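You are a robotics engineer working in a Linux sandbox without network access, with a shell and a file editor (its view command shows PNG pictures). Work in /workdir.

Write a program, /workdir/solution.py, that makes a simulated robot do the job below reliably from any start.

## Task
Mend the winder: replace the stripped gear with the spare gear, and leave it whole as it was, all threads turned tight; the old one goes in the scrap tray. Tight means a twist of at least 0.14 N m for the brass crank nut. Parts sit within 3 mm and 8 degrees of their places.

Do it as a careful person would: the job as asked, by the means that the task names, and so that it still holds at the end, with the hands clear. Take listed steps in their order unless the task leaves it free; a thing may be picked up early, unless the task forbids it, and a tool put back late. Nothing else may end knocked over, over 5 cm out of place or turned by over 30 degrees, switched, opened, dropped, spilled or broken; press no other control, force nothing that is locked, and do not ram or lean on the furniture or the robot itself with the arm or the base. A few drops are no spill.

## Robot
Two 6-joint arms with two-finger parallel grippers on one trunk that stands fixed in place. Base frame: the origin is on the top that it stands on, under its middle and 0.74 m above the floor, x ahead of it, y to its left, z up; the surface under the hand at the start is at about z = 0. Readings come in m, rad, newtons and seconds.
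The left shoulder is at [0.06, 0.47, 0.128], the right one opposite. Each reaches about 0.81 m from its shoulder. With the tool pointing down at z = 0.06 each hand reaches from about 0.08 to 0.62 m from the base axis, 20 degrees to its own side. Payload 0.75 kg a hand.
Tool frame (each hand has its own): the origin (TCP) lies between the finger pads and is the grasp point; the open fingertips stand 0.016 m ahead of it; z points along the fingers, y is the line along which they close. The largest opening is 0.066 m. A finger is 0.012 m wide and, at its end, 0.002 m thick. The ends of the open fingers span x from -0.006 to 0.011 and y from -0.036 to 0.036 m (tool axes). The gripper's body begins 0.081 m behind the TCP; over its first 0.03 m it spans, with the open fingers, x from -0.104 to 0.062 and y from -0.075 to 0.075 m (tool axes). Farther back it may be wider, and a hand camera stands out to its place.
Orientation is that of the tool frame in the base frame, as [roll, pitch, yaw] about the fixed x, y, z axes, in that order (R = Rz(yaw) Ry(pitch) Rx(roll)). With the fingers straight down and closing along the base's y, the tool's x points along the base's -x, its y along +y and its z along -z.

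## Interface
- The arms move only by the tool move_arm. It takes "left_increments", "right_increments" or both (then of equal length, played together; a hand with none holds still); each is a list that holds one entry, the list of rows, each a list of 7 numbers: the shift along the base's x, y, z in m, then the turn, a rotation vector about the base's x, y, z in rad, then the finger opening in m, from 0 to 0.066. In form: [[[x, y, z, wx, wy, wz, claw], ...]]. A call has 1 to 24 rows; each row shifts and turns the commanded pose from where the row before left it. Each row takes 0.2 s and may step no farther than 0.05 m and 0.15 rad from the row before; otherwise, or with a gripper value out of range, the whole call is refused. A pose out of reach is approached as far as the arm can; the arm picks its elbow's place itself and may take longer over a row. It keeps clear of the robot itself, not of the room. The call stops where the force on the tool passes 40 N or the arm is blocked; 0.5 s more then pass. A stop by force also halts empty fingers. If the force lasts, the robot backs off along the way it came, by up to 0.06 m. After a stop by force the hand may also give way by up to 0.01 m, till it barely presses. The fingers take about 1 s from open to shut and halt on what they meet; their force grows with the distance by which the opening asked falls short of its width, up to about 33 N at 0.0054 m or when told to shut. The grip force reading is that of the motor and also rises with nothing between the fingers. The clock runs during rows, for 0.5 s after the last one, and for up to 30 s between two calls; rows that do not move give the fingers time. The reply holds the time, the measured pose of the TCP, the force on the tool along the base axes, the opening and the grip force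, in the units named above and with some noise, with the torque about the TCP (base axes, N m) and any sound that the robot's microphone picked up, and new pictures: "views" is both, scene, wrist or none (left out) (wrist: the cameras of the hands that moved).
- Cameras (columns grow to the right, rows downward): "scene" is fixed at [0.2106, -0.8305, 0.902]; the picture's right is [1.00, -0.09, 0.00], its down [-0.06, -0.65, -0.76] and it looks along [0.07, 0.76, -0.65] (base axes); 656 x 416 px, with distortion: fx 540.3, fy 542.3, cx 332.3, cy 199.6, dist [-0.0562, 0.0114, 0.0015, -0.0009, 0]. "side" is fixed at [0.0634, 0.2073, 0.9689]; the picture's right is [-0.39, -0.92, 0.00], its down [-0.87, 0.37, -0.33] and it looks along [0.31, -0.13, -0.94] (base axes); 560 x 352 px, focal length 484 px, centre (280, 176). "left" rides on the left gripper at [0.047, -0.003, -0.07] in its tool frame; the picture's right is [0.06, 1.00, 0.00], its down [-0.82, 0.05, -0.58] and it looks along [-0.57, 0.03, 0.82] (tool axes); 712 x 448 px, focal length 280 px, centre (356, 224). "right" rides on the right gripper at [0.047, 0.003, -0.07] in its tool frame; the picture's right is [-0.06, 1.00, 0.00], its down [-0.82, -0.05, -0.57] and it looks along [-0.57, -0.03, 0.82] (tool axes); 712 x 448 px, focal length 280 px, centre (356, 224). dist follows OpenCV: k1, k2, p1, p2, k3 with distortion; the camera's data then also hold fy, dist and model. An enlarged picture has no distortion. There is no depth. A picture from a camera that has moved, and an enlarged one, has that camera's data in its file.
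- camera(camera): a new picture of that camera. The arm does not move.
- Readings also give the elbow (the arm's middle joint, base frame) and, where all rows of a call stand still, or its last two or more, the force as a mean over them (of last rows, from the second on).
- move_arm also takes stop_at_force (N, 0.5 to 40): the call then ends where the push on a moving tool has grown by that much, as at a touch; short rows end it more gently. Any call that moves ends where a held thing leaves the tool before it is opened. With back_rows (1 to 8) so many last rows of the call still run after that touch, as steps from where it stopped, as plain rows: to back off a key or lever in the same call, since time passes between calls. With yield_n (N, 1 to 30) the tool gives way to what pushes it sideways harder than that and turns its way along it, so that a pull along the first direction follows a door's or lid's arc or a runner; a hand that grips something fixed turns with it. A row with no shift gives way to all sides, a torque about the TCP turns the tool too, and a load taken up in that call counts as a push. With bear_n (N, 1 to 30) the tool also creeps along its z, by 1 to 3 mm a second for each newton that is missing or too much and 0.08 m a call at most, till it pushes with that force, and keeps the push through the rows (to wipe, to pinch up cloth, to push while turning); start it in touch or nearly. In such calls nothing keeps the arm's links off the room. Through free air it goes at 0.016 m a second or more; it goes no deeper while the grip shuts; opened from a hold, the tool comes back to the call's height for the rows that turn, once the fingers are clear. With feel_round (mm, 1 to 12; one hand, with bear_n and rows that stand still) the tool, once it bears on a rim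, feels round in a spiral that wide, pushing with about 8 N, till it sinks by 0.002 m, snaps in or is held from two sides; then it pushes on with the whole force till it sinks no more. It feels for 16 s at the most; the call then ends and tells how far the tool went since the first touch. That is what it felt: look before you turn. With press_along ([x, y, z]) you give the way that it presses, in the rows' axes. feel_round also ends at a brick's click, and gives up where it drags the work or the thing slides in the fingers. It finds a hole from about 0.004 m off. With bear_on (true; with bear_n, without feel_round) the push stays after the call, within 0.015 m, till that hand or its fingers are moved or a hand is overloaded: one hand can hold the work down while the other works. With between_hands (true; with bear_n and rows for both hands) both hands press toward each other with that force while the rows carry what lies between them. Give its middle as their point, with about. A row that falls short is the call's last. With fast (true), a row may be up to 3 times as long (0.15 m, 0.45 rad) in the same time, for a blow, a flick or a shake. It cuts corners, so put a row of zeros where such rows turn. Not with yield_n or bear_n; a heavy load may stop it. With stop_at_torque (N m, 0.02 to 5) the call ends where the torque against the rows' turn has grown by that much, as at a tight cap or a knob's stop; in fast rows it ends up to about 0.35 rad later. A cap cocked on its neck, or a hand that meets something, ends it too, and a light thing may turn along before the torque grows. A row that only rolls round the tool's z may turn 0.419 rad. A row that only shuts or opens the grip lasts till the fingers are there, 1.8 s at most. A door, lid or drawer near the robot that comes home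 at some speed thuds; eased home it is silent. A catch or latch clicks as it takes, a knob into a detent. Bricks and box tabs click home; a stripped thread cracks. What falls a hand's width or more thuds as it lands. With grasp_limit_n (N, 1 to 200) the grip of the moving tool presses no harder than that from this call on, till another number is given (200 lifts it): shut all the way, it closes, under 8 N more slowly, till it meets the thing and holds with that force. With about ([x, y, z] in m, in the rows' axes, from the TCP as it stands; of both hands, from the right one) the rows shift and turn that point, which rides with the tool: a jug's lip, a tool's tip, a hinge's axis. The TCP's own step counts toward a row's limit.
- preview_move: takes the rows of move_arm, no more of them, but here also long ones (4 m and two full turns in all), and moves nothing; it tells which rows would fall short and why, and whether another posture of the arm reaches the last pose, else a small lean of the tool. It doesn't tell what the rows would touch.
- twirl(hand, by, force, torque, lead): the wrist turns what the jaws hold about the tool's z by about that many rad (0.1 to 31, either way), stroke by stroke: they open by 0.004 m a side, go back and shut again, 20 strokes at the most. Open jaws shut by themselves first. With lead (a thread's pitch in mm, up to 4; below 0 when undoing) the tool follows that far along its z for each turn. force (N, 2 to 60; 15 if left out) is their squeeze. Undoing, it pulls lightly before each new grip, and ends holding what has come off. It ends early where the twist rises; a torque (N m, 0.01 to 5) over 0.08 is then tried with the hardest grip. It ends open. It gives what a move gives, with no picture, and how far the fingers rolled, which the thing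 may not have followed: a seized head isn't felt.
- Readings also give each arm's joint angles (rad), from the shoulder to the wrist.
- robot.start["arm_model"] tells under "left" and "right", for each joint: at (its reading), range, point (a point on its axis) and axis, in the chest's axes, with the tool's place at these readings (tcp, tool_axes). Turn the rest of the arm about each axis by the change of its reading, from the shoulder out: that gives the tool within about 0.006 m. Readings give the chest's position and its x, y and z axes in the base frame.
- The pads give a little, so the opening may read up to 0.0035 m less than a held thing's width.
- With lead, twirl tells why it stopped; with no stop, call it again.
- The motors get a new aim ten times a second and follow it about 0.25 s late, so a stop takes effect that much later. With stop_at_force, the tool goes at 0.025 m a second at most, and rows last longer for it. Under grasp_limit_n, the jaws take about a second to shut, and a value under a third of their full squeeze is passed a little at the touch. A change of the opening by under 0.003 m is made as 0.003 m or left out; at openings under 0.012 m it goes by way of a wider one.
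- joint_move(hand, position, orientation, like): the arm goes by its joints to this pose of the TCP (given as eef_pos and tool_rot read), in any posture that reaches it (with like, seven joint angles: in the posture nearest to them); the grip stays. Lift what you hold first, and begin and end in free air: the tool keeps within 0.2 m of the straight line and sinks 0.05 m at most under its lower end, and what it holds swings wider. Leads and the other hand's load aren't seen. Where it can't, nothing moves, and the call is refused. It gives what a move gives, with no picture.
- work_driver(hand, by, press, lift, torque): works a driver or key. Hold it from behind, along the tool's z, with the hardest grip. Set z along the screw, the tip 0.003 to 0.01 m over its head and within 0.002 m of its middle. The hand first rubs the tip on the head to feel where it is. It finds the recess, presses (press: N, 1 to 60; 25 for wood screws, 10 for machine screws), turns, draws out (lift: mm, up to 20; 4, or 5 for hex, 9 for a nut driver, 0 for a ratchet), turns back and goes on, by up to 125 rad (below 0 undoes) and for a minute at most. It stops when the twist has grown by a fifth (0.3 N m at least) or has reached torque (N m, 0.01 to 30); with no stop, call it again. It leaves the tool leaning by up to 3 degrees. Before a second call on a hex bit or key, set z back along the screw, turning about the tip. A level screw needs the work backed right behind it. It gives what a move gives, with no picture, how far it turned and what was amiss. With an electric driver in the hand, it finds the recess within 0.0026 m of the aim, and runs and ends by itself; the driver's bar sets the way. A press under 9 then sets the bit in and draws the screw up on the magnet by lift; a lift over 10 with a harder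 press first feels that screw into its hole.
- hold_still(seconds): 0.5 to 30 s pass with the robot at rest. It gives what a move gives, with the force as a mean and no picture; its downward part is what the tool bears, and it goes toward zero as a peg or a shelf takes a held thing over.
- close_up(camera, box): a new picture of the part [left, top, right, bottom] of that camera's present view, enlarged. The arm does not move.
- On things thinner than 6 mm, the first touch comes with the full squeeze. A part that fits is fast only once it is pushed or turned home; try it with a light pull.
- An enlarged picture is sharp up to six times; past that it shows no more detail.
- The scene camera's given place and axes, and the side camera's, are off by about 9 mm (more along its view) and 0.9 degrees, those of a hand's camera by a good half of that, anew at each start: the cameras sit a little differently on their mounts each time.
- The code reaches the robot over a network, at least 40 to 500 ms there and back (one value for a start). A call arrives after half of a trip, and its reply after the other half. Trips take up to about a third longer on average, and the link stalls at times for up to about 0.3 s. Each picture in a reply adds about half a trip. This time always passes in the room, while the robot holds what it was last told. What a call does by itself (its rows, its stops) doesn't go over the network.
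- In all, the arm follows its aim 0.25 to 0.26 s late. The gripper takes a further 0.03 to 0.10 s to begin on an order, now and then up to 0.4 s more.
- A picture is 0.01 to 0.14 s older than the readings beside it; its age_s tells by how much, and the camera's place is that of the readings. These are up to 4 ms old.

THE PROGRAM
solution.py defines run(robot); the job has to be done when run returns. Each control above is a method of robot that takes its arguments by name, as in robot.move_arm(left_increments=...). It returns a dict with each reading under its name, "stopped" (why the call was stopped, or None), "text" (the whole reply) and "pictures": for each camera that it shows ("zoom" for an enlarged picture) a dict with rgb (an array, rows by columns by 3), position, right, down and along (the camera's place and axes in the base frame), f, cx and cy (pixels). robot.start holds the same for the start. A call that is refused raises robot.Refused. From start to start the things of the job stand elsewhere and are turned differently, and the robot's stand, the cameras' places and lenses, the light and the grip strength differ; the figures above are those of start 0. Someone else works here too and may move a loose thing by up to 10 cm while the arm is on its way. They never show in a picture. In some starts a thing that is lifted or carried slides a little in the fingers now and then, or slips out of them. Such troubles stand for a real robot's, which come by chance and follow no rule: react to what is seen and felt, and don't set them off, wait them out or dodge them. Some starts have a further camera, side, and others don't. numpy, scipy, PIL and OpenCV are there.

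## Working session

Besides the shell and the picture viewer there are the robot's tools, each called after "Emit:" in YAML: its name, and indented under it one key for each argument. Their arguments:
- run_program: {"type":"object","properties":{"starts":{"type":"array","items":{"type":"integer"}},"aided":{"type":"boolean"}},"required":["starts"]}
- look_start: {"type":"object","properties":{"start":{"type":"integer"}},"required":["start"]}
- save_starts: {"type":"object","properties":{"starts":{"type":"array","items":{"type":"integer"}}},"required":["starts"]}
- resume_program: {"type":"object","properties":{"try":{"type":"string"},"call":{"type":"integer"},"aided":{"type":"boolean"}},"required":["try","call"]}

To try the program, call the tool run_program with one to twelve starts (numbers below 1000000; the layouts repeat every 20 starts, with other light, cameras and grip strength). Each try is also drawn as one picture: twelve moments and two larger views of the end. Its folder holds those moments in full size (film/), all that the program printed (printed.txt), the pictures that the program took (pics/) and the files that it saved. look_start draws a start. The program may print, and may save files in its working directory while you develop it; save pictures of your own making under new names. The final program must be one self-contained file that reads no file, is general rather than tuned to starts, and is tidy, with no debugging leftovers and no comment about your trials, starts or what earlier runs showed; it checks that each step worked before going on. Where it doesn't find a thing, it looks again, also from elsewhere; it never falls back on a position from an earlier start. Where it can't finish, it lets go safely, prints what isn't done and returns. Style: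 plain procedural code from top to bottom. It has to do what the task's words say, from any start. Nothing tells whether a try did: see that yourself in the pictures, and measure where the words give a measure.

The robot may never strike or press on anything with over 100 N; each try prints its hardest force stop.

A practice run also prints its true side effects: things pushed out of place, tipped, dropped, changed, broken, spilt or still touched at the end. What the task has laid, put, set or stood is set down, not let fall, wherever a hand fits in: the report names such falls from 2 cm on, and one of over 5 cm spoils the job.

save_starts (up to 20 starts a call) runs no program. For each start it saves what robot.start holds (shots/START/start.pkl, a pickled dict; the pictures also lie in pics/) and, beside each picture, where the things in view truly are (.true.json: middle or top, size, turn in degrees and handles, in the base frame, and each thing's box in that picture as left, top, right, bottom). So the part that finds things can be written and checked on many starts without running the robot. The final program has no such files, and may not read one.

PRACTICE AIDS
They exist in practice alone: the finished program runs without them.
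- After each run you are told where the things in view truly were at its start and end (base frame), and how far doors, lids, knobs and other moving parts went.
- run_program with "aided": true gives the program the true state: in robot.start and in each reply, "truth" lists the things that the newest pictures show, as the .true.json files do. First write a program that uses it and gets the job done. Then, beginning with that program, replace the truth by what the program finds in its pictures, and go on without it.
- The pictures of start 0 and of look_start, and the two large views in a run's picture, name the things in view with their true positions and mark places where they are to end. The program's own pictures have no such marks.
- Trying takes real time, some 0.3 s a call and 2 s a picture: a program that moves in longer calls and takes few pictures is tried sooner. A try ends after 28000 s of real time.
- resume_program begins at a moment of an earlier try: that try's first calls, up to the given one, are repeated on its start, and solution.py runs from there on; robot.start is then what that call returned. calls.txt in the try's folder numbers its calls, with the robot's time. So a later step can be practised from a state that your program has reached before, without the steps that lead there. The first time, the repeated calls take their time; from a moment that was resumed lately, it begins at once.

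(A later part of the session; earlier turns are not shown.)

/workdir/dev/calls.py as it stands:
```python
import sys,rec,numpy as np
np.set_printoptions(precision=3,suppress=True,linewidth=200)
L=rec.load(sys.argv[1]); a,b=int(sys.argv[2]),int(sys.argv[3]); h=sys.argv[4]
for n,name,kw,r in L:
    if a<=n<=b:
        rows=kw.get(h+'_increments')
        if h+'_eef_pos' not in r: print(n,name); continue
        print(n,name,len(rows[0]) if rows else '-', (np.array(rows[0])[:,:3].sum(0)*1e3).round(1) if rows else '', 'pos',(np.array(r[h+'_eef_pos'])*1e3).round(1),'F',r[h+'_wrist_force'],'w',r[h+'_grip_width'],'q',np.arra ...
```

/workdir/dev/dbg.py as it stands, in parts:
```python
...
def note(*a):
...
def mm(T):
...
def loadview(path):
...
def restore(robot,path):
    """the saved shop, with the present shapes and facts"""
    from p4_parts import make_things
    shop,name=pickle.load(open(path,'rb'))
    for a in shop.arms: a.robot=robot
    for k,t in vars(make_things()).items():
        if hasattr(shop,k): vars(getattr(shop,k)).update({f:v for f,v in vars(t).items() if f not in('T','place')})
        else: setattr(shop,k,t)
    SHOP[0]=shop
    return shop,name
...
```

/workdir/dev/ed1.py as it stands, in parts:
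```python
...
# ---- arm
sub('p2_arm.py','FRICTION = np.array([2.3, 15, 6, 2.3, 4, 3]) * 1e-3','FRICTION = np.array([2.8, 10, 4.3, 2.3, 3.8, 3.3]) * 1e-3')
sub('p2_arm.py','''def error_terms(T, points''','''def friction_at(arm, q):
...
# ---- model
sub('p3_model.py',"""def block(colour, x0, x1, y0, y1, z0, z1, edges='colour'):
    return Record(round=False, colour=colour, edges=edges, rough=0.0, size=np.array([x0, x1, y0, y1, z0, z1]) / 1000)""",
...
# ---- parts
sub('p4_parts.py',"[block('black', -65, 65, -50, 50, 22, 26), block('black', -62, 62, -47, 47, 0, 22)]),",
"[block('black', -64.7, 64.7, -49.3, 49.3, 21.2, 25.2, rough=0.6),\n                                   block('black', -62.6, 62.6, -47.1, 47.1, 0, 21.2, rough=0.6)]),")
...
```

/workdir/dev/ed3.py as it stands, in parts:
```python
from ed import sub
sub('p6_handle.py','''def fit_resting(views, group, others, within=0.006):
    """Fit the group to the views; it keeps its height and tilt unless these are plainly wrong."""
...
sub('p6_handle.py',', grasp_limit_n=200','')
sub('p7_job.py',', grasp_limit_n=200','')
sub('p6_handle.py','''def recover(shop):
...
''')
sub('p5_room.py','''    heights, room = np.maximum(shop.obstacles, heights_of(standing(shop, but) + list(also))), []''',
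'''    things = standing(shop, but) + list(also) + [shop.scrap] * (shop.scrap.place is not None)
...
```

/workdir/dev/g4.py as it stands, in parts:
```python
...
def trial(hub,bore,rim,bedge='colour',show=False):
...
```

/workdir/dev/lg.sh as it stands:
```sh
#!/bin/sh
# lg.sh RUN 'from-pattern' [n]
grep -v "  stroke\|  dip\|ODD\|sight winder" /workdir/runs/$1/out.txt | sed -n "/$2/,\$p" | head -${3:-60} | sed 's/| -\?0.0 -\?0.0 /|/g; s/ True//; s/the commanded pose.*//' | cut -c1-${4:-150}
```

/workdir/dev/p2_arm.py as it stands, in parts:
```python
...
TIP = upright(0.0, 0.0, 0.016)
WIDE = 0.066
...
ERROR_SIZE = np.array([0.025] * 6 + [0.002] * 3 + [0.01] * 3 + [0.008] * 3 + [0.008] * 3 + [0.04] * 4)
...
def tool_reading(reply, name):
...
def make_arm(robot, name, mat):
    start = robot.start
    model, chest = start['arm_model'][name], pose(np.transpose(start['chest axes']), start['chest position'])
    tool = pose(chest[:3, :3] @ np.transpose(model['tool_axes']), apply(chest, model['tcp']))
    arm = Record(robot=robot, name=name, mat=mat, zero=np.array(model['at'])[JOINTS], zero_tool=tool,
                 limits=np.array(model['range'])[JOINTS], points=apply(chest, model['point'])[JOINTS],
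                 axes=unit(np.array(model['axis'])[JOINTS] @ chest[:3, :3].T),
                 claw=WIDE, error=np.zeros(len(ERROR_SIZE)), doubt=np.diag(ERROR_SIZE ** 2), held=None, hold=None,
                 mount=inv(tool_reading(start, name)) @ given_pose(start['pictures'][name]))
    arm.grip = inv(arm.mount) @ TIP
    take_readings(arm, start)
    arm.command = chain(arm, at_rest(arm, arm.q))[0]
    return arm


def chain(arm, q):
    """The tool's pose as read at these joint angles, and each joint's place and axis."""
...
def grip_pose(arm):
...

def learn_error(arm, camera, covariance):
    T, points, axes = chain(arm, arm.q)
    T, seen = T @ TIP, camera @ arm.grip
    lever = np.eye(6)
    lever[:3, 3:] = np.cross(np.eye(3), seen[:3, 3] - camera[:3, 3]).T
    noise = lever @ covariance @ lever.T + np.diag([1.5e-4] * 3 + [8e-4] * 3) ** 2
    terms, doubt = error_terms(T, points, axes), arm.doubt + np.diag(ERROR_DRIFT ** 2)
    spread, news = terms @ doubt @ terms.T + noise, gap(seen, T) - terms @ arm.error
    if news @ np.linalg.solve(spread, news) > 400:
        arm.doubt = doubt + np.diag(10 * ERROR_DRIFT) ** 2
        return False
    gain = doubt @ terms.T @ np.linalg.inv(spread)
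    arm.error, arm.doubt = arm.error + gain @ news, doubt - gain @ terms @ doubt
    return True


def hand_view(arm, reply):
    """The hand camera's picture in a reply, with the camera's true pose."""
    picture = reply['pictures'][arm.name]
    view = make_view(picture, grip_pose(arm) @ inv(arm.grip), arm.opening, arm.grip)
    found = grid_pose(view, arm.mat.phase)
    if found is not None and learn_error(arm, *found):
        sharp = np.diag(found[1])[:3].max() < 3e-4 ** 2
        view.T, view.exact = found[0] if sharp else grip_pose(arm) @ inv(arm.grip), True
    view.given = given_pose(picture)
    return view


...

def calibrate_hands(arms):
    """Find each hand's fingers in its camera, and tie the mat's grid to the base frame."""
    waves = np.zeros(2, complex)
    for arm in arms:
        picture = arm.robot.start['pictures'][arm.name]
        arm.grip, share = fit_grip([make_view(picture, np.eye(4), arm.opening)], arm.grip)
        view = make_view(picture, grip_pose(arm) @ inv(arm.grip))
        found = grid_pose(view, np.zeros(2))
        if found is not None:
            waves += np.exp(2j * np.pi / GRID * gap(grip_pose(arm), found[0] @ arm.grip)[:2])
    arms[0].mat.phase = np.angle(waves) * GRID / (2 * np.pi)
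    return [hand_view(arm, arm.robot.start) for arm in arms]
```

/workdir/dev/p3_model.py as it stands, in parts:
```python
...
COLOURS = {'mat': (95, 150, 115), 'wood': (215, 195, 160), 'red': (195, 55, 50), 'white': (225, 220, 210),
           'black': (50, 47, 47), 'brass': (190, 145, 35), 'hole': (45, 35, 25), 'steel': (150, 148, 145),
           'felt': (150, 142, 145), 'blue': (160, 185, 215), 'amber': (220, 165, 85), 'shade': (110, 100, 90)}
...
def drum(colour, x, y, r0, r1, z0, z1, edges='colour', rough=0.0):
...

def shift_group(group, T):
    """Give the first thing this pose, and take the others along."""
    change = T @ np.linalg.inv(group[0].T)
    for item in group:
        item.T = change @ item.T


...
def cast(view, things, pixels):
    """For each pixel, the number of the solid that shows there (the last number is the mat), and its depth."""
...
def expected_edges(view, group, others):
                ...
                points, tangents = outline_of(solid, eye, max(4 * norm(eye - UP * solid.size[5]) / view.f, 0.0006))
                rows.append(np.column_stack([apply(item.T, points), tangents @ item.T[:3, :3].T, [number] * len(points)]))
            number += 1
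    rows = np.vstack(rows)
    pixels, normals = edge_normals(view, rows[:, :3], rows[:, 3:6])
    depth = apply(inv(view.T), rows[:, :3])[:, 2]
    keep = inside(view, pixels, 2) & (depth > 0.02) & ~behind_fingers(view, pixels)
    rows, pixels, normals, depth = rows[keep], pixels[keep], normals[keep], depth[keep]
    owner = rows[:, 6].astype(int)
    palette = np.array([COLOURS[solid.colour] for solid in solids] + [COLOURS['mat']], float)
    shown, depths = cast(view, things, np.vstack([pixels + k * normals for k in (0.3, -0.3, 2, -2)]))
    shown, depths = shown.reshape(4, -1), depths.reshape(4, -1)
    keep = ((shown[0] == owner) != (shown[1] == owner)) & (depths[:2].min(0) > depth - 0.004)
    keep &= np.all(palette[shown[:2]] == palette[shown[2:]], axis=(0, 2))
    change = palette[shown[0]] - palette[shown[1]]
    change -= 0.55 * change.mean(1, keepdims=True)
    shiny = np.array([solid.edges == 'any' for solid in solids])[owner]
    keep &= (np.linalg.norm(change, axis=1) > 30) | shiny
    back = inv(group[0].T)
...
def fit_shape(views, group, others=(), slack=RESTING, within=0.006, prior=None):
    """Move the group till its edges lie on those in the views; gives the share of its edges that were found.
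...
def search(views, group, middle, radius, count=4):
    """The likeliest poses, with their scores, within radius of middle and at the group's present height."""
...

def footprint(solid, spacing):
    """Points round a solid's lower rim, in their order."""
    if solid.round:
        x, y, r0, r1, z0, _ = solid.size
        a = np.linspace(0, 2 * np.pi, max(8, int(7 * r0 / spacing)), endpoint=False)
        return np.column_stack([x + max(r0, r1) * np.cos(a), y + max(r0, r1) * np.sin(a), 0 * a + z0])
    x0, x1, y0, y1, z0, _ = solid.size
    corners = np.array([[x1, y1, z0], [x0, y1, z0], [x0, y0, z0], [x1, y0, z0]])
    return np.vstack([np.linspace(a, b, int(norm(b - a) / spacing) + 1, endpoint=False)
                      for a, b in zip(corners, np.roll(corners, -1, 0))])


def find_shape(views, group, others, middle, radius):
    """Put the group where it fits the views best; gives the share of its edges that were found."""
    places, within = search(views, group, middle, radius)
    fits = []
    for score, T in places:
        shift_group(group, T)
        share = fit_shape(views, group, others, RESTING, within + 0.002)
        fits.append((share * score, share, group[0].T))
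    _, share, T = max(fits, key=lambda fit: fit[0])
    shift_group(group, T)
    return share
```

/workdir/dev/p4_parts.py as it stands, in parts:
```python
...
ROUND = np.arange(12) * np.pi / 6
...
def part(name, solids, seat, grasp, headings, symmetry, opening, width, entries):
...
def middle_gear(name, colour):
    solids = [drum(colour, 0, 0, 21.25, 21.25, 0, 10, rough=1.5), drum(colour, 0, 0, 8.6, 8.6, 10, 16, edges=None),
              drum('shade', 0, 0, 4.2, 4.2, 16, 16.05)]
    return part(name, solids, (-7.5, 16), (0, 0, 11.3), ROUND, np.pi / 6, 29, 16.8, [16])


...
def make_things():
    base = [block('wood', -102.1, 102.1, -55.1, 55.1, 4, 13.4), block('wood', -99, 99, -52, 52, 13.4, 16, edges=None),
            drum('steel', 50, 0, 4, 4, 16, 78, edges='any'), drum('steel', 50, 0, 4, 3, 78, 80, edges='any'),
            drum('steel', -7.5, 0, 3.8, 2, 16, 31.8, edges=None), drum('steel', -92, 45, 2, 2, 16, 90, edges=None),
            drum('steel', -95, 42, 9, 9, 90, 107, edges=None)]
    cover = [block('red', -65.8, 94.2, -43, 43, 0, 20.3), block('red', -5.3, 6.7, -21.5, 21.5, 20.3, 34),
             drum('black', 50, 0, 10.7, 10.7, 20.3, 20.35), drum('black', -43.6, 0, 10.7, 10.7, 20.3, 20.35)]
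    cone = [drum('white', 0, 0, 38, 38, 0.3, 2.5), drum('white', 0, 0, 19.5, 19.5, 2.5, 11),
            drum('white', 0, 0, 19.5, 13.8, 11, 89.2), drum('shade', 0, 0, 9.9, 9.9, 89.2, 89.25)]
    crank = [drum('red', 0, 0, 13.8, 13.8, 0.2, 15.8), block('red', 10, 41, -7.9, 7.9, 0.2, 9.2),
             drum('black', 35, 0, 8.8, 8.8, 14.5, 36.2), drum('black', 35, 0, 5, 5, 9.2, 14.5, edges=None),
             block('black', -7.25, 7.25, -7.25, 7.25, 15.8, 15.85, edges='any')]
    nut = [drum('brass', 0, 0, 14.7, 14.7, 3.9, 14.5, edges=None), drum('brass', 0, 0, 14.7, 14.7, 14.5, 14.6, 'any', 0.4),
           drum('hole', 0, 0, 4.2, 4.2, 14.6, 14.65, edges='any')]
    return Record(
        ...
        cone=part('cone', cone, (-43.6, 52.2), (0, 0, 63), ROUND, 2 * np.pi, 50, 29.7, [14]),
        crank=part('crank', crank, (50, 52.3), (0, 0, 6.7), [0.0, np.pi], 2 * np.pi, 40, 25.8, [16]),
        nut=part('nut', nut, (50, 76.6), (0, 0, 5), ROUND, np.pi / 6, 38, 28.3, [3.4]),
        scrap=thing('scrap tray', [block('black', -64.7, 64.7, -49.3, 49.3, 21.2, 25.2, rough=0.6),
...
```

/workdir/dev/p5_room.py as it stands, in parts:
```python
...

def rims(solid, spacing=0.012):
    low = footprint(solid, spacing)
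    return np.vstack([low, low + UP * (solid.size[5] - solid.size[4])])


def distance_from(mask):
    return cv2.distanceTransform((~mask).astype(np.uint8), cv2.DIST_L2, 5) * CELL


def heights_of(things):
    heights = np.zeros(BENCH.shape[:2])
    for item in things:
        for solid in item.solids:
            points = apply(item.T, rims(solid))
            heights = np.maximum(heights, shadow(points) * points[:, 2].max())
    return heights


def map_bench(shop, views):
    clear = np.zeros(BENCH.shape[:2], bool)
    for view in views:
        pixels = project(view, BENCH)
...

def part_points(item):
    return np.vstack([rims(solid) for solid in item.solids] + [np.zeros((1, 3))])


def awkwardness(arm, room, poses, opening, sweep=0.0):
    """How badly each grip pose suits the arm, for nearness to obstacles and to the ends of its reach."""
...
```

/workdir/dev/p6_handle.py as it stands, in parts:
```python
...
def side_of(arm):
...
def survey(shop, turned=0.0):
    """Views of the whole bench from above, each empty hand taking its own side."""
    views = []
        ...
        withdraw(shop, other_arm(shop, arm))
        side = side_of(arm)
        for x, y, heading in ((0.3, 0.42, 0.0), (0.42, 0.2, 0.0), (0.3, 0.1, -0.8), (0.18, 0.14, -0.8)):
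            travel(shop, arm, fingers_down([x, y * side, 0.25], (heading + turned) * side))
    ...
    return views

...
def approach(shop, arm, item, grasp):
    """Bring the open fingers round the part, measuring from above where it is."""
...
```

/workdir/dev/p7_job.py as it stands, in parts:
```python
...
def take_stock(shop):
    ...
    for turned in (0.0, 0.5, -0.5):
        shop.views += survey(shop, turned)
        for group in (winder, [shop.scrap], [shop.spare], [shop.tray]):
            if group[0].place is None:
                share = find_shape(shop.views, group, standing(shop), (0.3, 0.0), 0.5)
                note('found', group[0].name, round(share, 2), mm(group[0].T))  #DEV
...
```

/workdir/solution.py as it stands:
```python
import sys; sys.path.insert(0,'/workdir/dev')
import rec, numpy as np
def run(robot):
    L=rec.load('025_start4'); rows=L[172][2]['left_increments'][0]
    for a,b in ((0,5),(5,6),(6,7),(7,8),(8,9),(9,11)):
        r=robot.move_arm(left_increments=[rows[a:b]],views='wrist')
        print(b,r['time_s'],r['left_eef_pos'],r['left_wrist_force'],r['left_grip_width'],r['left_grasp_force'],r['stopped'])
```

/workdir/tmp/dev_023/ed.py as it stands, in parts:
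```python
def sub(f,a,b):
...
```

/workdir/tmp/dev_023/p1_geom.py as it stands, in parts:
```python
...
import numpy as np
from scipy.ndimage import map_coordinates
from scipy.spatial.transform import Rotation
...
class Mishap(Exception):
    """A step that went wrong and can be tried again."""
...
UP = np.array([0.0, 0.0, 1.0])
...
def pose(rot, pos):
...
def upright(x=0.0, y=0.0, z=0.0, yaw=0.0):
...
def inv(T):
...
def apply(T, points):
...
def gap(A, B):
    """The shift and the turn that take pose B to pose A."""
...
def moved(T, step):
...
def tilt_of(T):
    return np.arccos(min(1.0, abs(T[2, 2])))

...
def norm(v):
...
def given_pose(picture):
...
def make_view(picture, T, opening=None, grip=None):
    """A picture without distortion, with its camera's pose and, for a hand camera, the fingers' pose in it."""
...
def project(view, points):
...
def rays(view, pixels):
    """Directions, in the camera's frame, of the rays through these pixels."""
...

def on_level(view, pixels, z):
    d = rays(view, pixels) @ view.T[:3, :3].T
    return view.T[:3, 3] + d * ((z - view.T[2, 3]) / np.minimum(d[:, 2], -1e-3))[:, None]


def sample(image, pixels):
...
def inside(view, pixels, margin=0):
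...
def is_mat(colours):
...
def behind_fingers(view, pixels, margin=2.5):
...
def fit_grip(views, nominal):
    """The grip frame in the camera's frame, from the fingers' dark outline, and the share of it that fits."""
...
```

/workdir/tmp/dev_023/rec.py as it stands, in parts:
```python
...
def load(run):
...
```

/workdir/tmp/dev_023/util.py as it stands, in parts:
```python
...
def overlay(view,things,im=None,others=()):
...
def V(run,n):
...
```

Emit:
resume_program:
  try: "025_start4"
  call: 171

```text
start 4: the program ran to its end; ended at 252 s after 6 calls; force stops 0; side effects: winder crank is still touched; picture: runs/026_start4/film.png
truly, at the start (base frame, m): wool winder base middle [0.381, 0.091, 0.05], turned -102.0 degrees; large black gear middle [0.371, 0.042, 0.042], turned -102.0 degrees; spare gear middle [0.209, -0.1, 0.013], turned -65.0 degrees; red gear cover middle [0.378, 0.077, 0.033], turned -102.0 degrees; white winding cone middle [0.391, 0.133, 0.097], turned -102.0 degrees; red crank middle [0.368, 0.026, 0.071], turned -102.0 degrees; brass crank nut middle [0.371, 0.042, 0.076], turned -102.0 degrees; winder scrap top [0.43, -0.132, 0.004], turned -89.0 degrees; scrap tray middle [0.43, -0.132, 0.013], turned -89.0 degrees; yellow spares tray middle [0.209, -0.1, 0.007], turned -65.0 degrees; blue tray middle [0.336, 0.365, 0.007], turned -90.0 degrees; wool winder leaflet middle [0.601, 0.078, 0.133], turned -89.0 degrees; yellow t-shirt middle [0.3, -0.429, 0.04], its own corners (two of the hem, then the upper outer ends) [[0.287, -0.46, 0.012], [0.297, -0.402, 0.007], [0.271, -0.344, 0.006], [0.354, -0.48, 0.006]], the middle of its top edge [0.304, -0.387, 0.051], 17% lying open; cream sewing basket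 middle [0.402, -0.422, 0.028], turned -90.0 degrees; yellow corner tile middle [0.01, 0.11, 0.012], turned -91.0 degrees; red point tile middle [0.01, 0.31, 0.012], turned 131.0 degrees
truly, at the end (base frame, m): wool winder base middle [0.379, 0.091, 0.05], turned -104.0 degrees; large black gear middle [0.367, 0.042, 0.042], turned -104.0 degrees; spare gear middle [0.209, -0.1, 0.013], turned -65.0 degrees; red gear cover middle [0.375, 0.077, 0.033], turned -104.0 degrees; white winding cone middle [0.389, 0.133, 0.097], turned -104.0 degrees; red crank middle [0.362, 0.025, 0.096], turned -104.0 degrees; brass crank nut middle [0.11, 0.16, 0.007], turned 139.0 degrees; winder scrap top [0.43, -0.132, 0.004], turned -89.0 degrees; scrap tray middle [0.43, -0.132, 0.013], turned -89.0 degrees; wool winder leaflet middle [0.601, 0.078, 0.133], turned -89.0 degrees; yellow t-shirt middle [0.3, -0.429, 0.04], its own corners (two of the hem, then the upper outer ends) [[0.287, -0.46, 0.012], [0.297, -0.402, 0.007], [0.271, -0.344, 0.006], [0.354, -0.48, 0.006]], the middle of its top edge [0.304, -0.387, 0.051], 17% lying open; yellow spares tray middle [0.209, -0.1, 0.007], turned -65.0 degrees; cream sewing basket middle [0.402, -0.422, 0.028], turned -90.0 degrees; blue tray middle [0.336, 0.365, 0.007], turned -90.0 degrees; pink t-shirt middle [0.503, -0.425, 0.037], its own corners (two of the hem, then the upper outer ends) [[0.459, -0.425, 0.006], [0.504, -0.438, 0.006], [0.554, -0.502, 0.006], [0.496, -0.322, 0.009]], the middle of its top edge [0.553, -0.396, 0.007], 20% lying open; yellow corner tile middle [0.01, 0.11, 0.012], turned -91.0 degrees
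5 247.9 [0.364, 0.0381, 0.0895] [-1.4, 1.0, -9.0] 0.0258 32.6 None
6 248.7 [0.3641, 0.0376, 0.0949] [-1.1, 1.3, -8.9] 0.0258 32.8 None
7 249.5 [0.3643, 0.0375, 0.0997] [-1.1, 2.1, -9.2] 0.0262 0.5 None
8 250.3 [0.3633, 0.0379, 0.1032] [-1.1, 0.1, -9.8] 0.0258 32.9 None
9 251.1 [0.3637, 0.0375, 0.1077] [-0.7, 1.4, -9.0] 0.0258 33.0 None
11 252.1 [0.3645, 0.0377, 0.1083] [8.3, -11.8, 2.8] 0.0258 32.7 None
```

```bash
cd /workdir && ls runs/026_start4/pics | head -20; python3 - <<'E'
import cv2,glob,numpy as np
fs=sorted(glob.glob('/workdir/runs/026_start4/pics/*left.png'))[-6:]
ims=[cv2.resize(cv2.imread(f)[90:400,230:480],None,fx=1.4,fy=1.4) for f in fs]
cv2.imwrite('/workdir/tmp/m1.png',np.vstack([np.hstack(ims[:3]),np.hstack(ims[3:])]))
E
grep -H "check_hold" runs/02[345]*/out.txt | python3 -c "
import sys,re
for l in sys.stdin:
    m=re.search(r'\[(\S+) (\S+) (\S+) \| (\S+) (\S+) (\S+)\]',l); v=[float(x) for x in m.groups()]
    if v[2]>1.6 or max(map(abs,v[3:]))>3: print(l.strip()[5:].replace('/out.txt',''))
"
```

```text
202_zoom.json
202_zoom.png
203_left.json
203_left.png
204_left.json
204_left.png
205_left.json
205_left.png
206_left.json
206_left.png
207_left.json
207_left.png
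208_left.json
208_left.png
023_start0:151 v34 check_hold crank 0.59 0.96 True [1.6 -0.3 -1.4 | -0.3 6.5 -0.4]
023_start0:319 v78 check_hold cover 0.01 0.93 True [1.6 -0.2 5.8 | -0.2 1.2 0.1]
023_start0:392 v100 check_hold crank 0.55 0.84 True [0.9 -0.1 0.3 | -0.0 4.0 0.2]
023_start14:409 v95 check_hold spare gear 0.75 0.83 True [1.3 0.1 0.7 | 0.1 6.9 -0.0]
023_start14:469 v111 check_hold spare gear 0.63 0.85 True [1.9 0.1 0.8 | 0.1 10.2 -0.0]
023_start2:142 v32 check_hold crank 0.46 0.89 True [2.2 -0.2 -1.1 | 0.2 9.8 -0.3]
023_start2:185 v42 check_hold cover 0.34 0.72 True [0.1 0.1 4.7 | -0.2 0.1 -0.1]
025_start11:220 v46 check_hold cover 0.33 0.94 True [-0.0 0.1 3.0 | -0.3 0.5 0.2]
025_start11:313 v73 check_hold spare gear 0.63 0.7 True [-1.4 0.0 0.6 | -0.1 -4.0 -0.0]
025_start5:421 v103 check_hold spare gear 0.62 0.72 True [-2.2 -0.1 0.4 | 0.1 -7.2 -0.0]
025_start5:466 v112 check_hold cover 0.33 0.73 True [0.0 0.1 5.0 | -0.2 -0.0 -0.1]
025_start5:483 v114 check_hold cover 0.18 0.88 True [-1.4 0.4 -0.7 | -0.3 -4.1 0.0]
025_start8:312 v69 check_hold spare gear 0.65 0.73 True [-1.2 0.0 0.1 | -0.2 -3.2 -0.0]
```

View /workdir/tmp/m1.png

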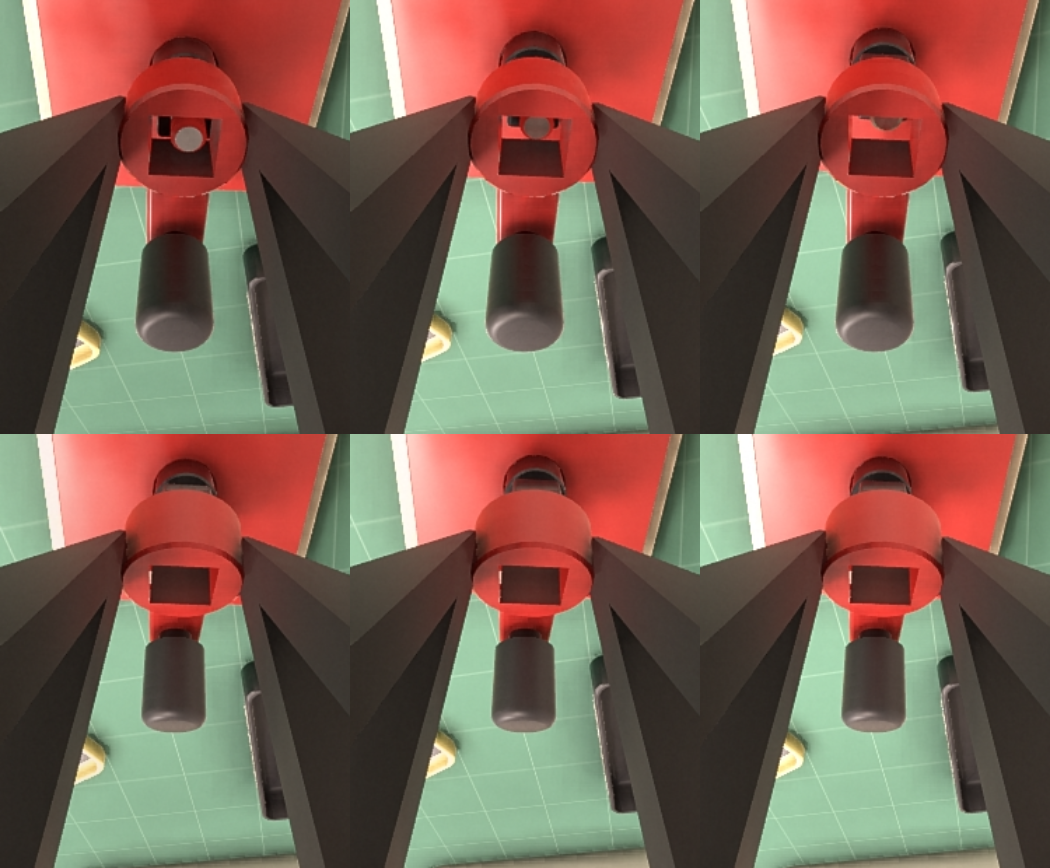

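```bash
cd /workdir/dev
python3 - <<'E'
from ed import sub
sub('p4_parts.py',"""    solids = [drum(colour, 0, 0, 21.25, 21.25, 0, 10, rough=1.5), drum(colour, 0, 0, 8.6, 8.6, 10, 16, edges=None),
              drum('shade', 0, 0, 4.2, 4.2, 16, 16.05)]
    return part(name, solids, (-7.5, 16), (0, 0, 11.3), ROUND, np.pi / 6, 29, 16.8, [16])""",
"""    solids = [drum(colour, 0, 0, 21, 21, 0, 10, rough=1.5), drum(colour, 0, 0, 8.6, 8.6, 10, 16, edges=None),
              drum('shade', 0, 0, 4.33, 4.33, 16, 16.05)]
    return part(name, solids, (-7.5, 16), (0, 0, 2.2), ROUND, np.pi / 6, 55, 40, [16])""")
sub('p4_parts.py',"(50, 52.3), (0, 0, 6.7)","(50, 52.3), (0, 0, 3.2)")
sub('p4_parts.py',"(50, 76.6), (0, 0, 5)","(50, 76.6), (0, 0, 4)")
sub('p2_arm.py',"""                 claw=WIDE, error=np.zeros(len(ERROR_SIZE)), doubt=np.diag(ERROR_SIZE ** 2), held=None, hold=None,
                 mount=inv(tool_reading(start, name)) @ given_pose(start['pictures'][name]))
    arm.grip = inv(arm.mount) @ TIP
""","""                 claw=WIDE, error=np.zeros(len(ERROR_SIZE)), sightings=[], held=None, hold=None,
                 mount=inv(tool_reading(start, name)) @ given_pose(start['pictures'][name]))
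""")
sub('p2_arm.py',"""def learn_error(arm, camera, covariance):
    T, points, axes = chain(arm, arm.q)
""","""def learn_error(arm, q, camera, covariance):
    T, points, axes = chain(arm, q)
""")
sub('p2_arm.py',"""    if found is not None and learn_error(arm, *found):
        sharp = np.diag(found[1])[:3].max() < 3e-4 ** 2
        view.T, view.exact = found[0] if sharp else grip_pose(arm) @ inv(arm.grip), True
""","""    if found is not None:
        arm.sightings.append((arm.q, *found))
        if learn_error(arm, arm.q, *found):
            sharp = np.diag(found[1])[:3].max() < 3e-4 ** 2
            view.T, view.exact = found[0] if sharp else grip_pose(arm) @ inv(arm.grip), True
""")
sub('p2_arm.py',"""def calibrate_hands(arms):""","""def find_fingers(arm, views):
    \"\"\"Find the fingers in these views of the hand's camera, and learn the arm's error anew.\"\"\"
    arm.grip, share = fit_grip(views, inv(arm.mount) @ TIP)
    note('fingers', arm.name, round(share, 2), mm(gap(arm.grip, inv(arm.mount) @ TIP)))  #DEV
    arm.error, arm.doubt = np.zeros(len(ERROR_SIZE)), np.diag(ERROR_SIZE ** 2)
    for sighting in arm.sightings:
        learn_error(arm, *sighting)
    for view in views:
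        view.grip = arm.grip
    return share


def calibrate_hands(arms):""")
sub('p2_arm.py',"""        arm.grip, share = fit_grip([make_view(picture, np.eye(4), arm.opening)], arm.grip)
""","""        find_fingers(arm, [make_view(picture, np.eye(4), arm.opening)])
""")
sub('p1_geom.py',"""def on_level(view, pixels, z):
    d = rays(view, pixels) @ view.T[:3, :3].T
    return view.T[:3, 3] + d * ((z - view.T[2, 3]) / np.minimum(d[:, 2], -1e-3))[:, None]
""","""def on_mat(view, pixels):
    d = rays(view, pixels) @ view.T[:3, :3].T
    return view.T[:3, 3] - d * (view.T[2, 3] / np.minimum(d[:, 2], -1e-3))[:, None]
""")
sub('p7_job.py',"""        shop.views += survey(shop, turned)
        for group""","""        shop.views += survey(shop, turned)
        if min([find_fingers(arm, [view for view in shop.views if view.grip is arm.grip]) for arm in shop.arms]) < 0.6:
            raise Mishap('the fingers cannot be made out in the pictures')
        for group""")
sub('p6_handle.py',"""        side = side_of(arm)
        for x, y, heading""","""        side, arm.claw = side_of(arm), WIDE
        for x, y, heading""")
sub('dbg.py',"    for a in shop.arms: a.robot=robot\n    for k,t","    for a in shop.arms: a.robot=robot; a.sightings=getattr(a,'sightings',[])\n    for k,t")
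E
grep -n "==" ../runs/025_start8/out.txt; python3 - <<'E'
import pickle,numpy as np
s=pickle.load(open('/workdir/shots/8/start.pkl','rb')); m=s['arm_model']['left']; print(np.round(m['range'],2).tolist()); print(np.round(m['point'],3).tolist()); print(m['at'])
E
```

```text
5:22 v8 == take the nut off sim 40 wall 79
80:172 v31 == take the crank off sim 279 wall 433
96:199 v38 == take the cone off sim 327 wall 483
112:219 v45 == take the cover off sim 363 wall 525
127:238 v48 == put the stripped gear in the scrap tray sim 405 wall 573
156:290 v63 == fit the spare gear sim 496 wall 681
180:323 v73 == fit the cover sim 558 wall 770
210:358 v79 == fit the cone sim 624 wall 864
237:394 v91 == fit the crank sim 680 wall 939
264:427 v103 == fit the nut sim 732 wall 1000
286:460 v113 == tighten the nut sim 791 wall 1065
[[-3.05, 3.05], [-1.82, 1.22], [0.0, 0.0], [0.03, 3.11], [-3.05, 3.05], [-1.83, 2.2], [-3.05, 3.05]]
[[0.06, 0.47, -0.048], [0.06, 0.47, 0.0], [0.06, 0.47, 0.0], [0.139, 0.459, 0.295], [0.336, 0.432, 0.314], [0.434, 0.419, 0.323], [0.433, 0.419, 0.218]]
[0.13631, 0.06632, 0.0, 1.41197, 0.00087, 1.67412, 0.13526]
```

```bash
cd /workdir/dev && python3 build.py dev /workdir/runs/025_start8/s238.pkl 2
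```

```text
1627 lines
```

Emit:
resume_program:
  try: "025_start8"
  call: 238

```text
start 8: the program ran to its end; ended at 579 s after 97 calls; force stops 0; side effects: none; picture: runs/027_start8/film.png
truly, at the start (base frame, m): wool winder base middle [0.229, 0.139, 0.05], turned -114.0 degrees; large black gear middle [0.208, 0.093, 0.042], turned -114.0 degrees; spare gear middle [0.235, -0.072, 0.013], turned -100.0 degrees; red gear cover middle [0.223, 0.126, 0.033], turned -114.0 degrees; white winding cone middle [0.247, 0.179, 0.097], turned -114.0 degrees; red crank middle [0.202, 0.079, 0.071], turned -114.0 degrees; brass crank nut middle [0.208, 0.093, 0.076], turned -114.0 degrees; winder scrap top [0.417, -0.106, 0.004], turned -119.0 degrees; blue tray middle [0.344, 0.404, 0.007], turned -89.0 degrees; yellow t-shirt middle [0.3, -0.43, 0.04], its own corners (two of the hem, then the upper outer ends) [[0.287, -0.46, 0.012], [0.296, -0.402, 0.007], [0.271, -0.344, 0.006], [0.354, -0.48, 0.006]], the middle of its top edge [0.304, -0.387, 0.051], 17% lying open; cream sewing basket middle [0.402, -0.422, 0.028], turned -90.0 degrees; pink t-shirt middle [0.503, -0.425, 0.037], its own corners (two of the hem, then the upper outer ends) [[0.459, -0.426, 0.006], [0.504, -0.439, 0.006], [0.553, -0.503, 0.006], [0.495, -0.322, 0.009]], the middle of its top edge [0.553, -0.396, 0.007], 20% lying open; wool winder leaflet middle [0.61, 0.13, 0.133], turned -90.0 degrees
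truly, at the end (base frame, m): wool winder base middle [0.227, 0.139, 0.05], turned -115.0 degrees; large black gear middle [0.206, 0.094, 0.042], turned -115.0 degrees; spindle pinion middle [0.246, 0.179, 0.041], turned -115.0 degrees; spare gear middle [0.231, 0.146, 0.024], turned -36.0 degrees; red gear cover middle [0.336, 0.37, 0.022], turned 0.0 degrees; white winding cone middle [0.11, 0.191, 0.045], turned -180.0 degrees; red crank middle [0.359, 0.072, 0.019], turned -60.0 degrees; brass crank nut middle [0.294, 0.473, 0.012], turned 87.0 degrees; stripped gear middle [0.416, -0.105, 0.012], turned 31.0 degrees; winder scrap top [0.417, -0.106, 0.004], turned -119.0 degrees; yellow spares tray middle [0.235, -0.072, 0.007], turned -100.0 degrees; yellow t-shirt middle [0.3, -0.43, 0.04], its own corners (two of the hem, then the upper outer ends) [[0.287, -0.46, 0.012], [0.296, -0.402, 0.007], [0.271, -0.344, 0.006], [0.354, -0.48, 0.006]], the middle of its top edge [0.304, -0.387, 0.051], 17% lying open; yellow corner tile middle [0.01, 0.11, 0.012], turned -91.0 degrees; blue tray middle [0.344, 0.404, 0.007], turned -89.0 degrees; cream sewing basket middle [0.402, -0.422, 0.028], turned -90.0 degrees; scrap tray middle [0.417, -0.106, 0.013], turned -119.0 degrees
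```

```bash
cd /workdir/dev && ./lg.sh 027_start8 '== put the' 70 130
```

```text
238 v0 == put the stripped gear in the scrap tray sim 405 wall 596
243 v2   free stripped gear 0.82 [230.6 146.5 15.8 | -0.2 0.6 -115.1]
243 v2 sight stripped gear 0.82 [230.6 146.4 16.0 |-115.1] d [-0.2 0.1 -0.0 |0.0]
250 v2   settled 5 [0.0 -0.6 0.0 | -0.0 -0.4 0.2]
251 v2 width stripped gear 40.7
253 v4   free stripped gear 0.84 [230.7 146.4 16.0 | -0.1 0.4 -115.1]
253 v4 in fingers stripped gear 0.85 [0.1 -0.2 0.0 |0.0]
253 v4 hold stripped gear [2.3 0.1 2.5 | 179.8 0.1 -179.9]
254 v4 lifted stripped gear [-1.1 1.1 36.4 | -0.1 0.2 -0.3] 40.7
259 v6 check_hold stripped gear 0.94 0.94 [-0.2 -0.0 0.6 | -0.0 0.4 -0.0]
260 v6 set_down stripped gear [95.0 -80.0 0.0 |-30.0] -0.1
262 v6  stands -0.1
271 v8   free stripped gear 0.93 [95.8 -83.8 -0.7 | 0.2 -0.4 -29.9]
271 v8 sight stripped gear 0.92 [95.4 -83.6 -0.0 |-29.9] d [0.2 -0.6 -0.0 |-0.0]
278 v8   settled 5 [0.1 0.3 -0.2 | 0.1 -0.3 -0.1]
279 v8 width stripped gear 40.6
281 v10   free stripped gear 0.92 [95.5 -84.1 -0.2 | 0.1 -0.5 -29.9]
281 v10 in fingers stripped gear 0.92 [-0.1 -0.3 0.0 |0.0]
281 v10 hold stripped gear [1.4 -0.2 2.6 | 179.4 -0.2 -179.9]
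282 v10 lifted stripped gear [0.3 -0.0 19.9 |0.2] 40.6
285 v11 sight scrap tray 0.78 [416.1 -106.5 -0.0 |61.6] d [0.3 -0.0 0.0 |0.6]
289 v13 check_hold stripped gear 0.97 0.97 [0.4 0.1 -0.4 | -0.1 0.4 0.0]
290 v13 set_down stripped gear [416.1 -106.5 4.0 |31.0] 2.5
291 v13  stands -0.2
295 v15   free stripped gear 0.93 [416.5 -105.4 3.2 | 0.2 -0.6 30.9]
295 v15 sight stripped gear 0.85 [415.8 -105.8 5.0 |30.9] d [-0.6 -0.5 1.0 |0.1]
295 v15 == fit the spare gear sim 506 wall 720
303 v17   free spare gear 0.94 [235.0 -72.5 3.4 | 0.0 -0.2 0.0]
303 v17 sight spare gear 0.95 False [235.5 -72.4 5.0 |0.0] d [0.3 0.1 -0.0 |0.0]
312 v17   settled 7 [-0.0 -0.4 1.2 | 0.0 -0.3 0.1]
313 v17 width spare gear 40.8
315 v19   free spare gear 0.97 [235.9 -73.3 4.4 | -0.0 -0.8 0.0]
315 v19 in fingers spare gear 0.97 [0.5 -0.8 -0.0 |0.0]
315 v19 hold spare gear [1.8 0.0 3.3 | -179.9 -0.4 0.0]
316 v19 lifted spare gear [-0.7 2.3 15.5 | 0.4 0.1 0.1] 40.8
321 v21 check_hold spare gear 0.82 0.86 [-1.4 0.1 1.4 | -0.1 -1.1 0.0]
326 v21   settled 4 [0.4 0.0 -0.3 | 0.1 -0.0 0.3]
326 v21  entry [-0.3 -0.9 18.7 | -0.4 0.2 0.3]
327 v21  in [1.1 -0.0 11.7 | 0.3 -0.5 0.1]
328 v21  down [0.2 -0.7 0.3 | 0.2 -0.1 0.2]
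329 v21  pressed [0.2 -0.6 0.2 | 0.3 -0.2 0.2]
331 v23 check_hold spare gear 0.9 0.93 False [-0.4 -0.0 0.4 | -0.1 0.0 -0.0]
331 v23 seated? spare gear [0.3 -0.7 0.2 | 0.3 -0.2 0.2]
335 v25   free spare gear 0.95 [230.7 145.7 15.6 | 0.1 -0.1 64.9]
335 v25 sight spare gear 0.93 [230.8 145.8 16.0 |64.9] d [0.2 -0.3 -0.0 |-0.0]
335 v25 after spare gear [0.2 -0.3 -0.0 |180.0]
335 v25 == end sim 578 wall 811
```

```bash
cd /workdir/dev && sed -i 's/np.pi \/ 6, 55, 40, \[16\]/np.pi \/ 6, 55, 40.7, [16]/' p4_parts.py && cat > c1.py <<'E'
from p7_job import *
from util import *; from dbg import *
A={}
for d in sorted(glob.glob('../runs/02[345]_*')):
    fs=[f for f in sorted(glob.glob(d+'/views/*approach.pkl'))]
    for f in fs[::2]:
        v=loadview(f); t=make_things()
        if 'things' not in vars(v): continue
        for k,(T,pl) in v.things.items(): getattr(t,k).T=T.copy(); getattr(t,k).place=pl
        th=[x for k,x in vars(t).items() if x.place in('winder','bench') and k not in('tray',)]
        px=np.mgrid[0:712:5,0:448:5].reshape(2,-1).T.astype(float); px=px[~behind_fingers(v,px,8)]
        sh,_=cast(v,th,px); names=np.array([s.colour for x in th for s in x.solids]+['mat'])[sh]
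        c=sample(v.soft,px); m=is_mat(c)&(names=='mat')
        if m.sum()<200: continue
        g=np.array(COLOURS['mat'])/np.median(c[m],0)
        if t.tray.place:
            P=apply(inv(t.tray.T),on_mat(v,px)); names[(names=='mat')&(np.abs(P[:,0])<.11)&(np.abs(P[:,1])<.13)]='felt'
        names[(names=='mat')&~m]='x'
        for n in set(names)-{'x'}:
            if (names==n).sum()>40: A.setdefault(n,[]).append((c[names==n][np.random.randint((names==n).sum(),size=40)],g))
for n,a in A.items():
    raw=np.vstack([c for c,g in a]); c=np.vstack([c*g for c,g in a])
    for lab,x in(('raw',raw),('bal',c)):
        L=np.log(x+25); m=L.mean(1); q=lambda y:np.percentile(y,[15,50,85])
        print(n,lab,len(a),np.median(x,0).round(),'light',q(m),'r-g',q(L[:,0]-L[:,1]),'b-g',q(L[:,2]-L[:,1]))
E
python3 c1.py
```

```text
wood raw 63 [218. 202. 172.] light [4.89 5.41 5.6 ] r-g [-0.    0.05  0.12] b-g [-0.21 -0.15 -0.05]
wood bal 63 [171. 191. 156.] light [4.78 5.29 5.46] r-g [-0.15 -0.07 -0.  ] b-g [-0.23 -0.2  -0.11]
black raw 68 [65. 57. 52.] light [4.07 4.41 4.75] r-g [-0.01  0.06  0.17] b-g [-0.13 -0.06 -0.02]
black bal 68 [53. 54. 47.] light [4.   4.33 4.62] r-g [-0.1  -0.05  0.07] b-g [-0.15 -0.09 -0.06]
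red raw 47 [197.  71.  61.] light [4.41 4.8  5.14] r-g [0.46 0.82 0.97] b-g [-0.15 -0.1  -0.06]
red bal 47 [154.  65.  52.] light [4.3  4.69 5.  ] r-g [0.33 0.68 0.82] b-g [-0.18 -0.13 -0.11]
brass raw 29 [157. 109.  33.] light [4.35 4.71 5.09] r-g [0.06 0.26 0.31] b-g [-0.91 -0.83 -0.47]
brass bal 29 [125. 103.  29.] light [4.25 4.61 4.98] r-g [-0.07  0.13  0.17] b-g [-0.92 -0.83 -0.49]
mat raw 76 [116. 158. 126.] light [4.83 5.06 5.22] r-g [-0.29 -0.26 -0.23] b-g [-0.22 -0.18 -0.16]
mat bal 76 [ 95. 151. 116.] light [4.77 4.97 5.07] r-g [-0.39 -0.38 -0.35] b-g [-0.23 -0.22 -0.21]
white raw 67 [217. 208. 189.] light [5.17 5.43 5.63] r-g [-0.    0.02  0.06] b-g [-0.14 -0.08 -0.  ]
white bal 67 [174. 195. 172.] light [5.07 5.32 5.49] r-g [-0.14 -0.1  -0.06] b-g [-0.17 -0.13 -0.07]
shade raw 16 [114. 104.  88.] light [4.36 4.84 5.09] r-g [0.03 0.06 0.1 ] b-g [-0.15 -0.11 -0.08]
shade bal 16 [91. 97. 79.] light [4.19 4.74 5.  ] r-g [-0.07 -0.05 -0.03] b-g [-0.17 -0.15 -0.12]
amber raw 17 [156. 115.  62.] light [4.61 4.87 5.1 ] r-g [0.21 0.26 0.29] b-g [-0.53 -0.48 -0.41]
amber bal 17 [132. 113.  59.] light [4.54 4.79 4.97] r-g [0.11 0.14 0.16] b-g [-0.57 -0.52 -0.44]
felt raw 14 [163. 154. 150.] light [5.   5.2  5.31] r-g [0.01 0.03 0.07] b-g [-0.06 -0.02  0.02]
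felt bal 14 [132. 144. 134.] light [4.9  5.08 5.22] r-g [-0.1  -0.09 -0.08] b-g [-0.07 -0.06 -0.05]
steel raw 6 [136. 163. 134.] light [4.97 5.11 5.4 ] r-g [-0.3  -0.06  0.07] b-g [-0.2  -0.13 -0.06]
steel bal 6 [109. 152. 117.] light [4.86 4.99 5.27] r-g [-0.38 -0.17 -0.08] b-g [-0.23 -0.18 -0.11]
```

```bash
cd /workdir/dev && python3 - <<'E'
from ed import sub
sub('p1_geom.py',"from scipy.ndimage import map_coordinates","from scipy.ndimage import gaussian_filter, map_coordinates")
sub('p1_geom.py',"return np.arccos(min(1.0, abs(T[2, 2])))","return np.arccos(np.clip(T[2, 2], -1, 1))")
sub('p5_room.py','''def rims(solid, spacing=0.012):
    low = footprint(solid, spacing)
    return np.vstack([low, low + UP * (solid.size[5] - solid.size[4])])


''','')
sub('p5_room.py','''def part_points(item):
    return np.vstack([rims(solid) for solid in item.solids] + [np.zeros((1, 3))])


''','')
s=open('p3_model.py').read()
i=s.index('def footprint'); j=s.index('def find_shape')
foot=s[i:j]; s=s[:i]+s[j:]
s=s.replace('def shift_group(',foot+'''def rims(solid, spacing=0.012):
    low = footprint(solid, spacing)
    return np.vstack([low, low + UP * (solid.size[5] - solid.size[4])])


def part_points(item):
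    return np.vstack([rims(solid) for solid in item.solids] + [np.zeros((1, 3))])


def bounds(item):
    """The thing's middle in its own frame, and how far it reaches from there."""
    points = part_points(item)
    middle = (points.min(0) + points.max(0)) / 2
    return middle, np.linalg.norm(points - middle, axis=1).max()


def palette_of(things):
    return np.array([COLOURS[solid.colour] for item in things for solid in item.solids] + [COLOURS['mat']], float)


def shift_group(''',1)
s=s.replace("""    owner = rows[:, 6].astype(int)
    palette = np.array([COLOURS[solid.colour] for solid in solids] + [COLOURS['mat']], float)
""","""    owner, palette = rows[:, 6].astype(int), palette_of(things)
""")
s+='''

# ---------------------------------------------------------------- finding a part however it lies

FREE = np.array([0.01] * 3 + [0.3] * 3)


def unlike(colours, others):
    """How far colours lie apart, light and shade counting little."""
    r, g, b = np.moveaxis(np.log((colours + 25.0) / (others + 25.0)), -1, 0)
    return np.sqrt((r - g) ** 2 + (b - g) ** 2 + 0.018 * (r + g + b) ** 2)


def evidence(view, item, others, pixels):
    """How much better each solid's colour suits each pixel than its surroundings' does, and how deep one sees there."""
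    width = min(int(2.5 * bounds(item)[1] * view.f / view.T[2, 3]), 120)
    seen, around = sample(view.soft, pixels), sample(cv2.medianBlur(view.rgb, 2 * width + 1), pixels)
    shown, depth = cast(view, others, pixels)
    plain = np.minimum(np.minimum(unlike(seen, around), unlike(seen, palette_of(others)[shown])), 0.4 * ~is_mat(seen))
    own = unlike(seen, palette_of([item])[:-1, None])
    return (plain - own) / (plain + own + 0.05), (depth + 0.025) * (inside(view, pixels) & ~behind_fingers(view, pixels))


def likely_places(views, item, others, middle, radius):
    """Where, within radius of middle, the views agree best that something has the part's colours."""
    steps, size = np.arange(-radius, radius, 0.005), bounds(item)[1]
    points = np.stack(np.meshgrid(middle[0] + steps, middle[1] + steps, np.arange(0.004, 0.11, 0.005), indexing='ij'), -1)
    total, count = 0, 2
    for view in views:
        rows, columns = np.mgrid[:view.rgb.shape[0]:2, :view.rgb.shape[1]:2]
        votes, clear = evidence(view, item, others, np.column_stack([columns.ravel(), rows.ravel()]))
        votes, pixels = votes[[solid.size[5] - solid.size[4] > 0.002 for solid in item.solids]].max(0), project(view, points)
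        i = np.ravel_multi_index(np.rint(pixels.T[::-1] / 2).astype(int), rows.shape, 'clip').T
        shown = inside(view, pixels) & (apply(inv(view.T), points)[..., 2] < clear[i])
        total, count = total + shown * votes[i], count + shown
    score, places = gaussian_filter(np.maximum(total / count, 0), size / 0.015, mode='constant'), []
    for _ in range(3):
        places.append(points.reshape(-1, 3)[np.argmax(score)])
        note('  place', (places[-1] * 1e3).round(), score.max().round(3))  #DEV
        score[np.linalg.norm(points[..., :2] - places[-1][:2], axis=-1) < 1.5 * size] = 0
    return places


def likely_poses(views, item, others, place):
    """Poses near the place in which the part covers the most pixels of its colours, the best first."""
    def score(T):
        item.T, total = T @ upright(*-middle), 0
        for view, pixels, votes, clear in patches:
            shown, depth = cast(view, [item], pixels)
            total += votes[shown % len(votes), np.arange(len(shown))] @ (depth < np.minimum(clear, 9))
        return total

    (middle, size), patches, chance = bounds(item), [], np.random.default_rng(0)
    for view in views:
        half = view.f * (size + 0.012) / norm(place - view.T[:3, 3])
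        pixels = project(view, place) + half * (np.mgrid[:30, :30].reshape(2, -1).T / 14.5 - 1)
        patches.append((view, pixels, *evidence(view, item, others, pixels)))
    poses = [pose(rot, place) for rot in Rotation.random(300, 0).as_matrix()]
    trials = [(score(T), T) for T in poses]
    for count, stride in ((30, 1.0), (14, 0.6), (8, 0.3)):
        trials = sorted(trials, key=lambda trial: -trial[0])[:count]
        for i in list(range(count)) * 40:
            T = moved(trials[i][1], chance.normal(size=6) * stride * np.repeat([size / 6, 0.25], 3) * (chance.random(6) < 0.6))
            trials[i] = max(trials[i], (score(T), T), key=lambda trial: trial[0])
    note('  poses', [(round(s), mm(T)) for s, T in sorted(trials, key=lambda trial: -trial[0])[:3]])  #DEV
    return [T @ upright(*-middle) for _, T in sorted(trials, key=lambda trial: -trial[0])]
'''
open('p3_model.py','w').write(s)
E
cat > f1.py <<'E'
from p7_job import *
from util import *; from dbg import *
import time
def world(v):
    t=make_things()
    for k,(T,pl) in v.things.items(): getattr(t,k).T=T.copy(); getattr(t,k).place=pl
    return t
if __name__=='__main__':
    vs=[V('025_start4',n) for n in range(34,44)]; t=world(vs[0]); item=t.crank
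    others=[x for k,x in vars(t).items() if x.place in('winder','bench') and k!='tray' and x is not item]
    t0=time.time(); P=likely_places(vs[:2],item,others,(0.365,0.04),0.14); print(time.time()-t0)
    t0=time.time(); P=likely_places(vs,item,others,(0.3,0.0),0.5); print(time.time()-t0)
    use=[v for v in vs if inside(v,project(v,P[0]),20) and not behind_fingers(v,project(v,P[0]))][:3]
    t0=time.time(); Ts=likely_poses(use,item,others,P[0]); print(time.time()-t0)
    fits=[]
    for T in Ts:
        item.T=T; s=fit_shape(use,[item],others,FREE,0.005); print(round(s,2),mm(item.T)); fits.append((s,item.T))
    item.T=max(fits,key=lambda f:f[0])[1]; ims=[]
    for v in use:
        u=project(v,P[0]).astype(int); im=overlay(v,[item],others=others); im=cv2.copyMakeBorder(im,60,60,60,60,0)[u[1]:u[1]+120,u[0]:u[0]+120]; ims.append(cv2.resize(im,None,fx=3,fy=3))
    cv2.imwrite('../tmp/m1.png',np.hstack(ims))
E
python3 f1.py
```

```text
Traceback (most recent call last):
  File "/workdir/dev/f1.py", line 9, in <module>
    vs=[V('025_start4',n) for n in range(34,44)]; t=world(vs[0]); item=t.crank
                                                    ~~~~~^^^^^^^
  File "/workdir/dev/f1.py", line 6, in world
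    for k,(T,pl) in v.things.items(): getattr(t,k).T=T.copy(); getattr(t,k).place=pl
                                      ~~~~~~~^^^^^
AttributeError: 'types.SimpleNamespace' object has no attribute 'lost'
```

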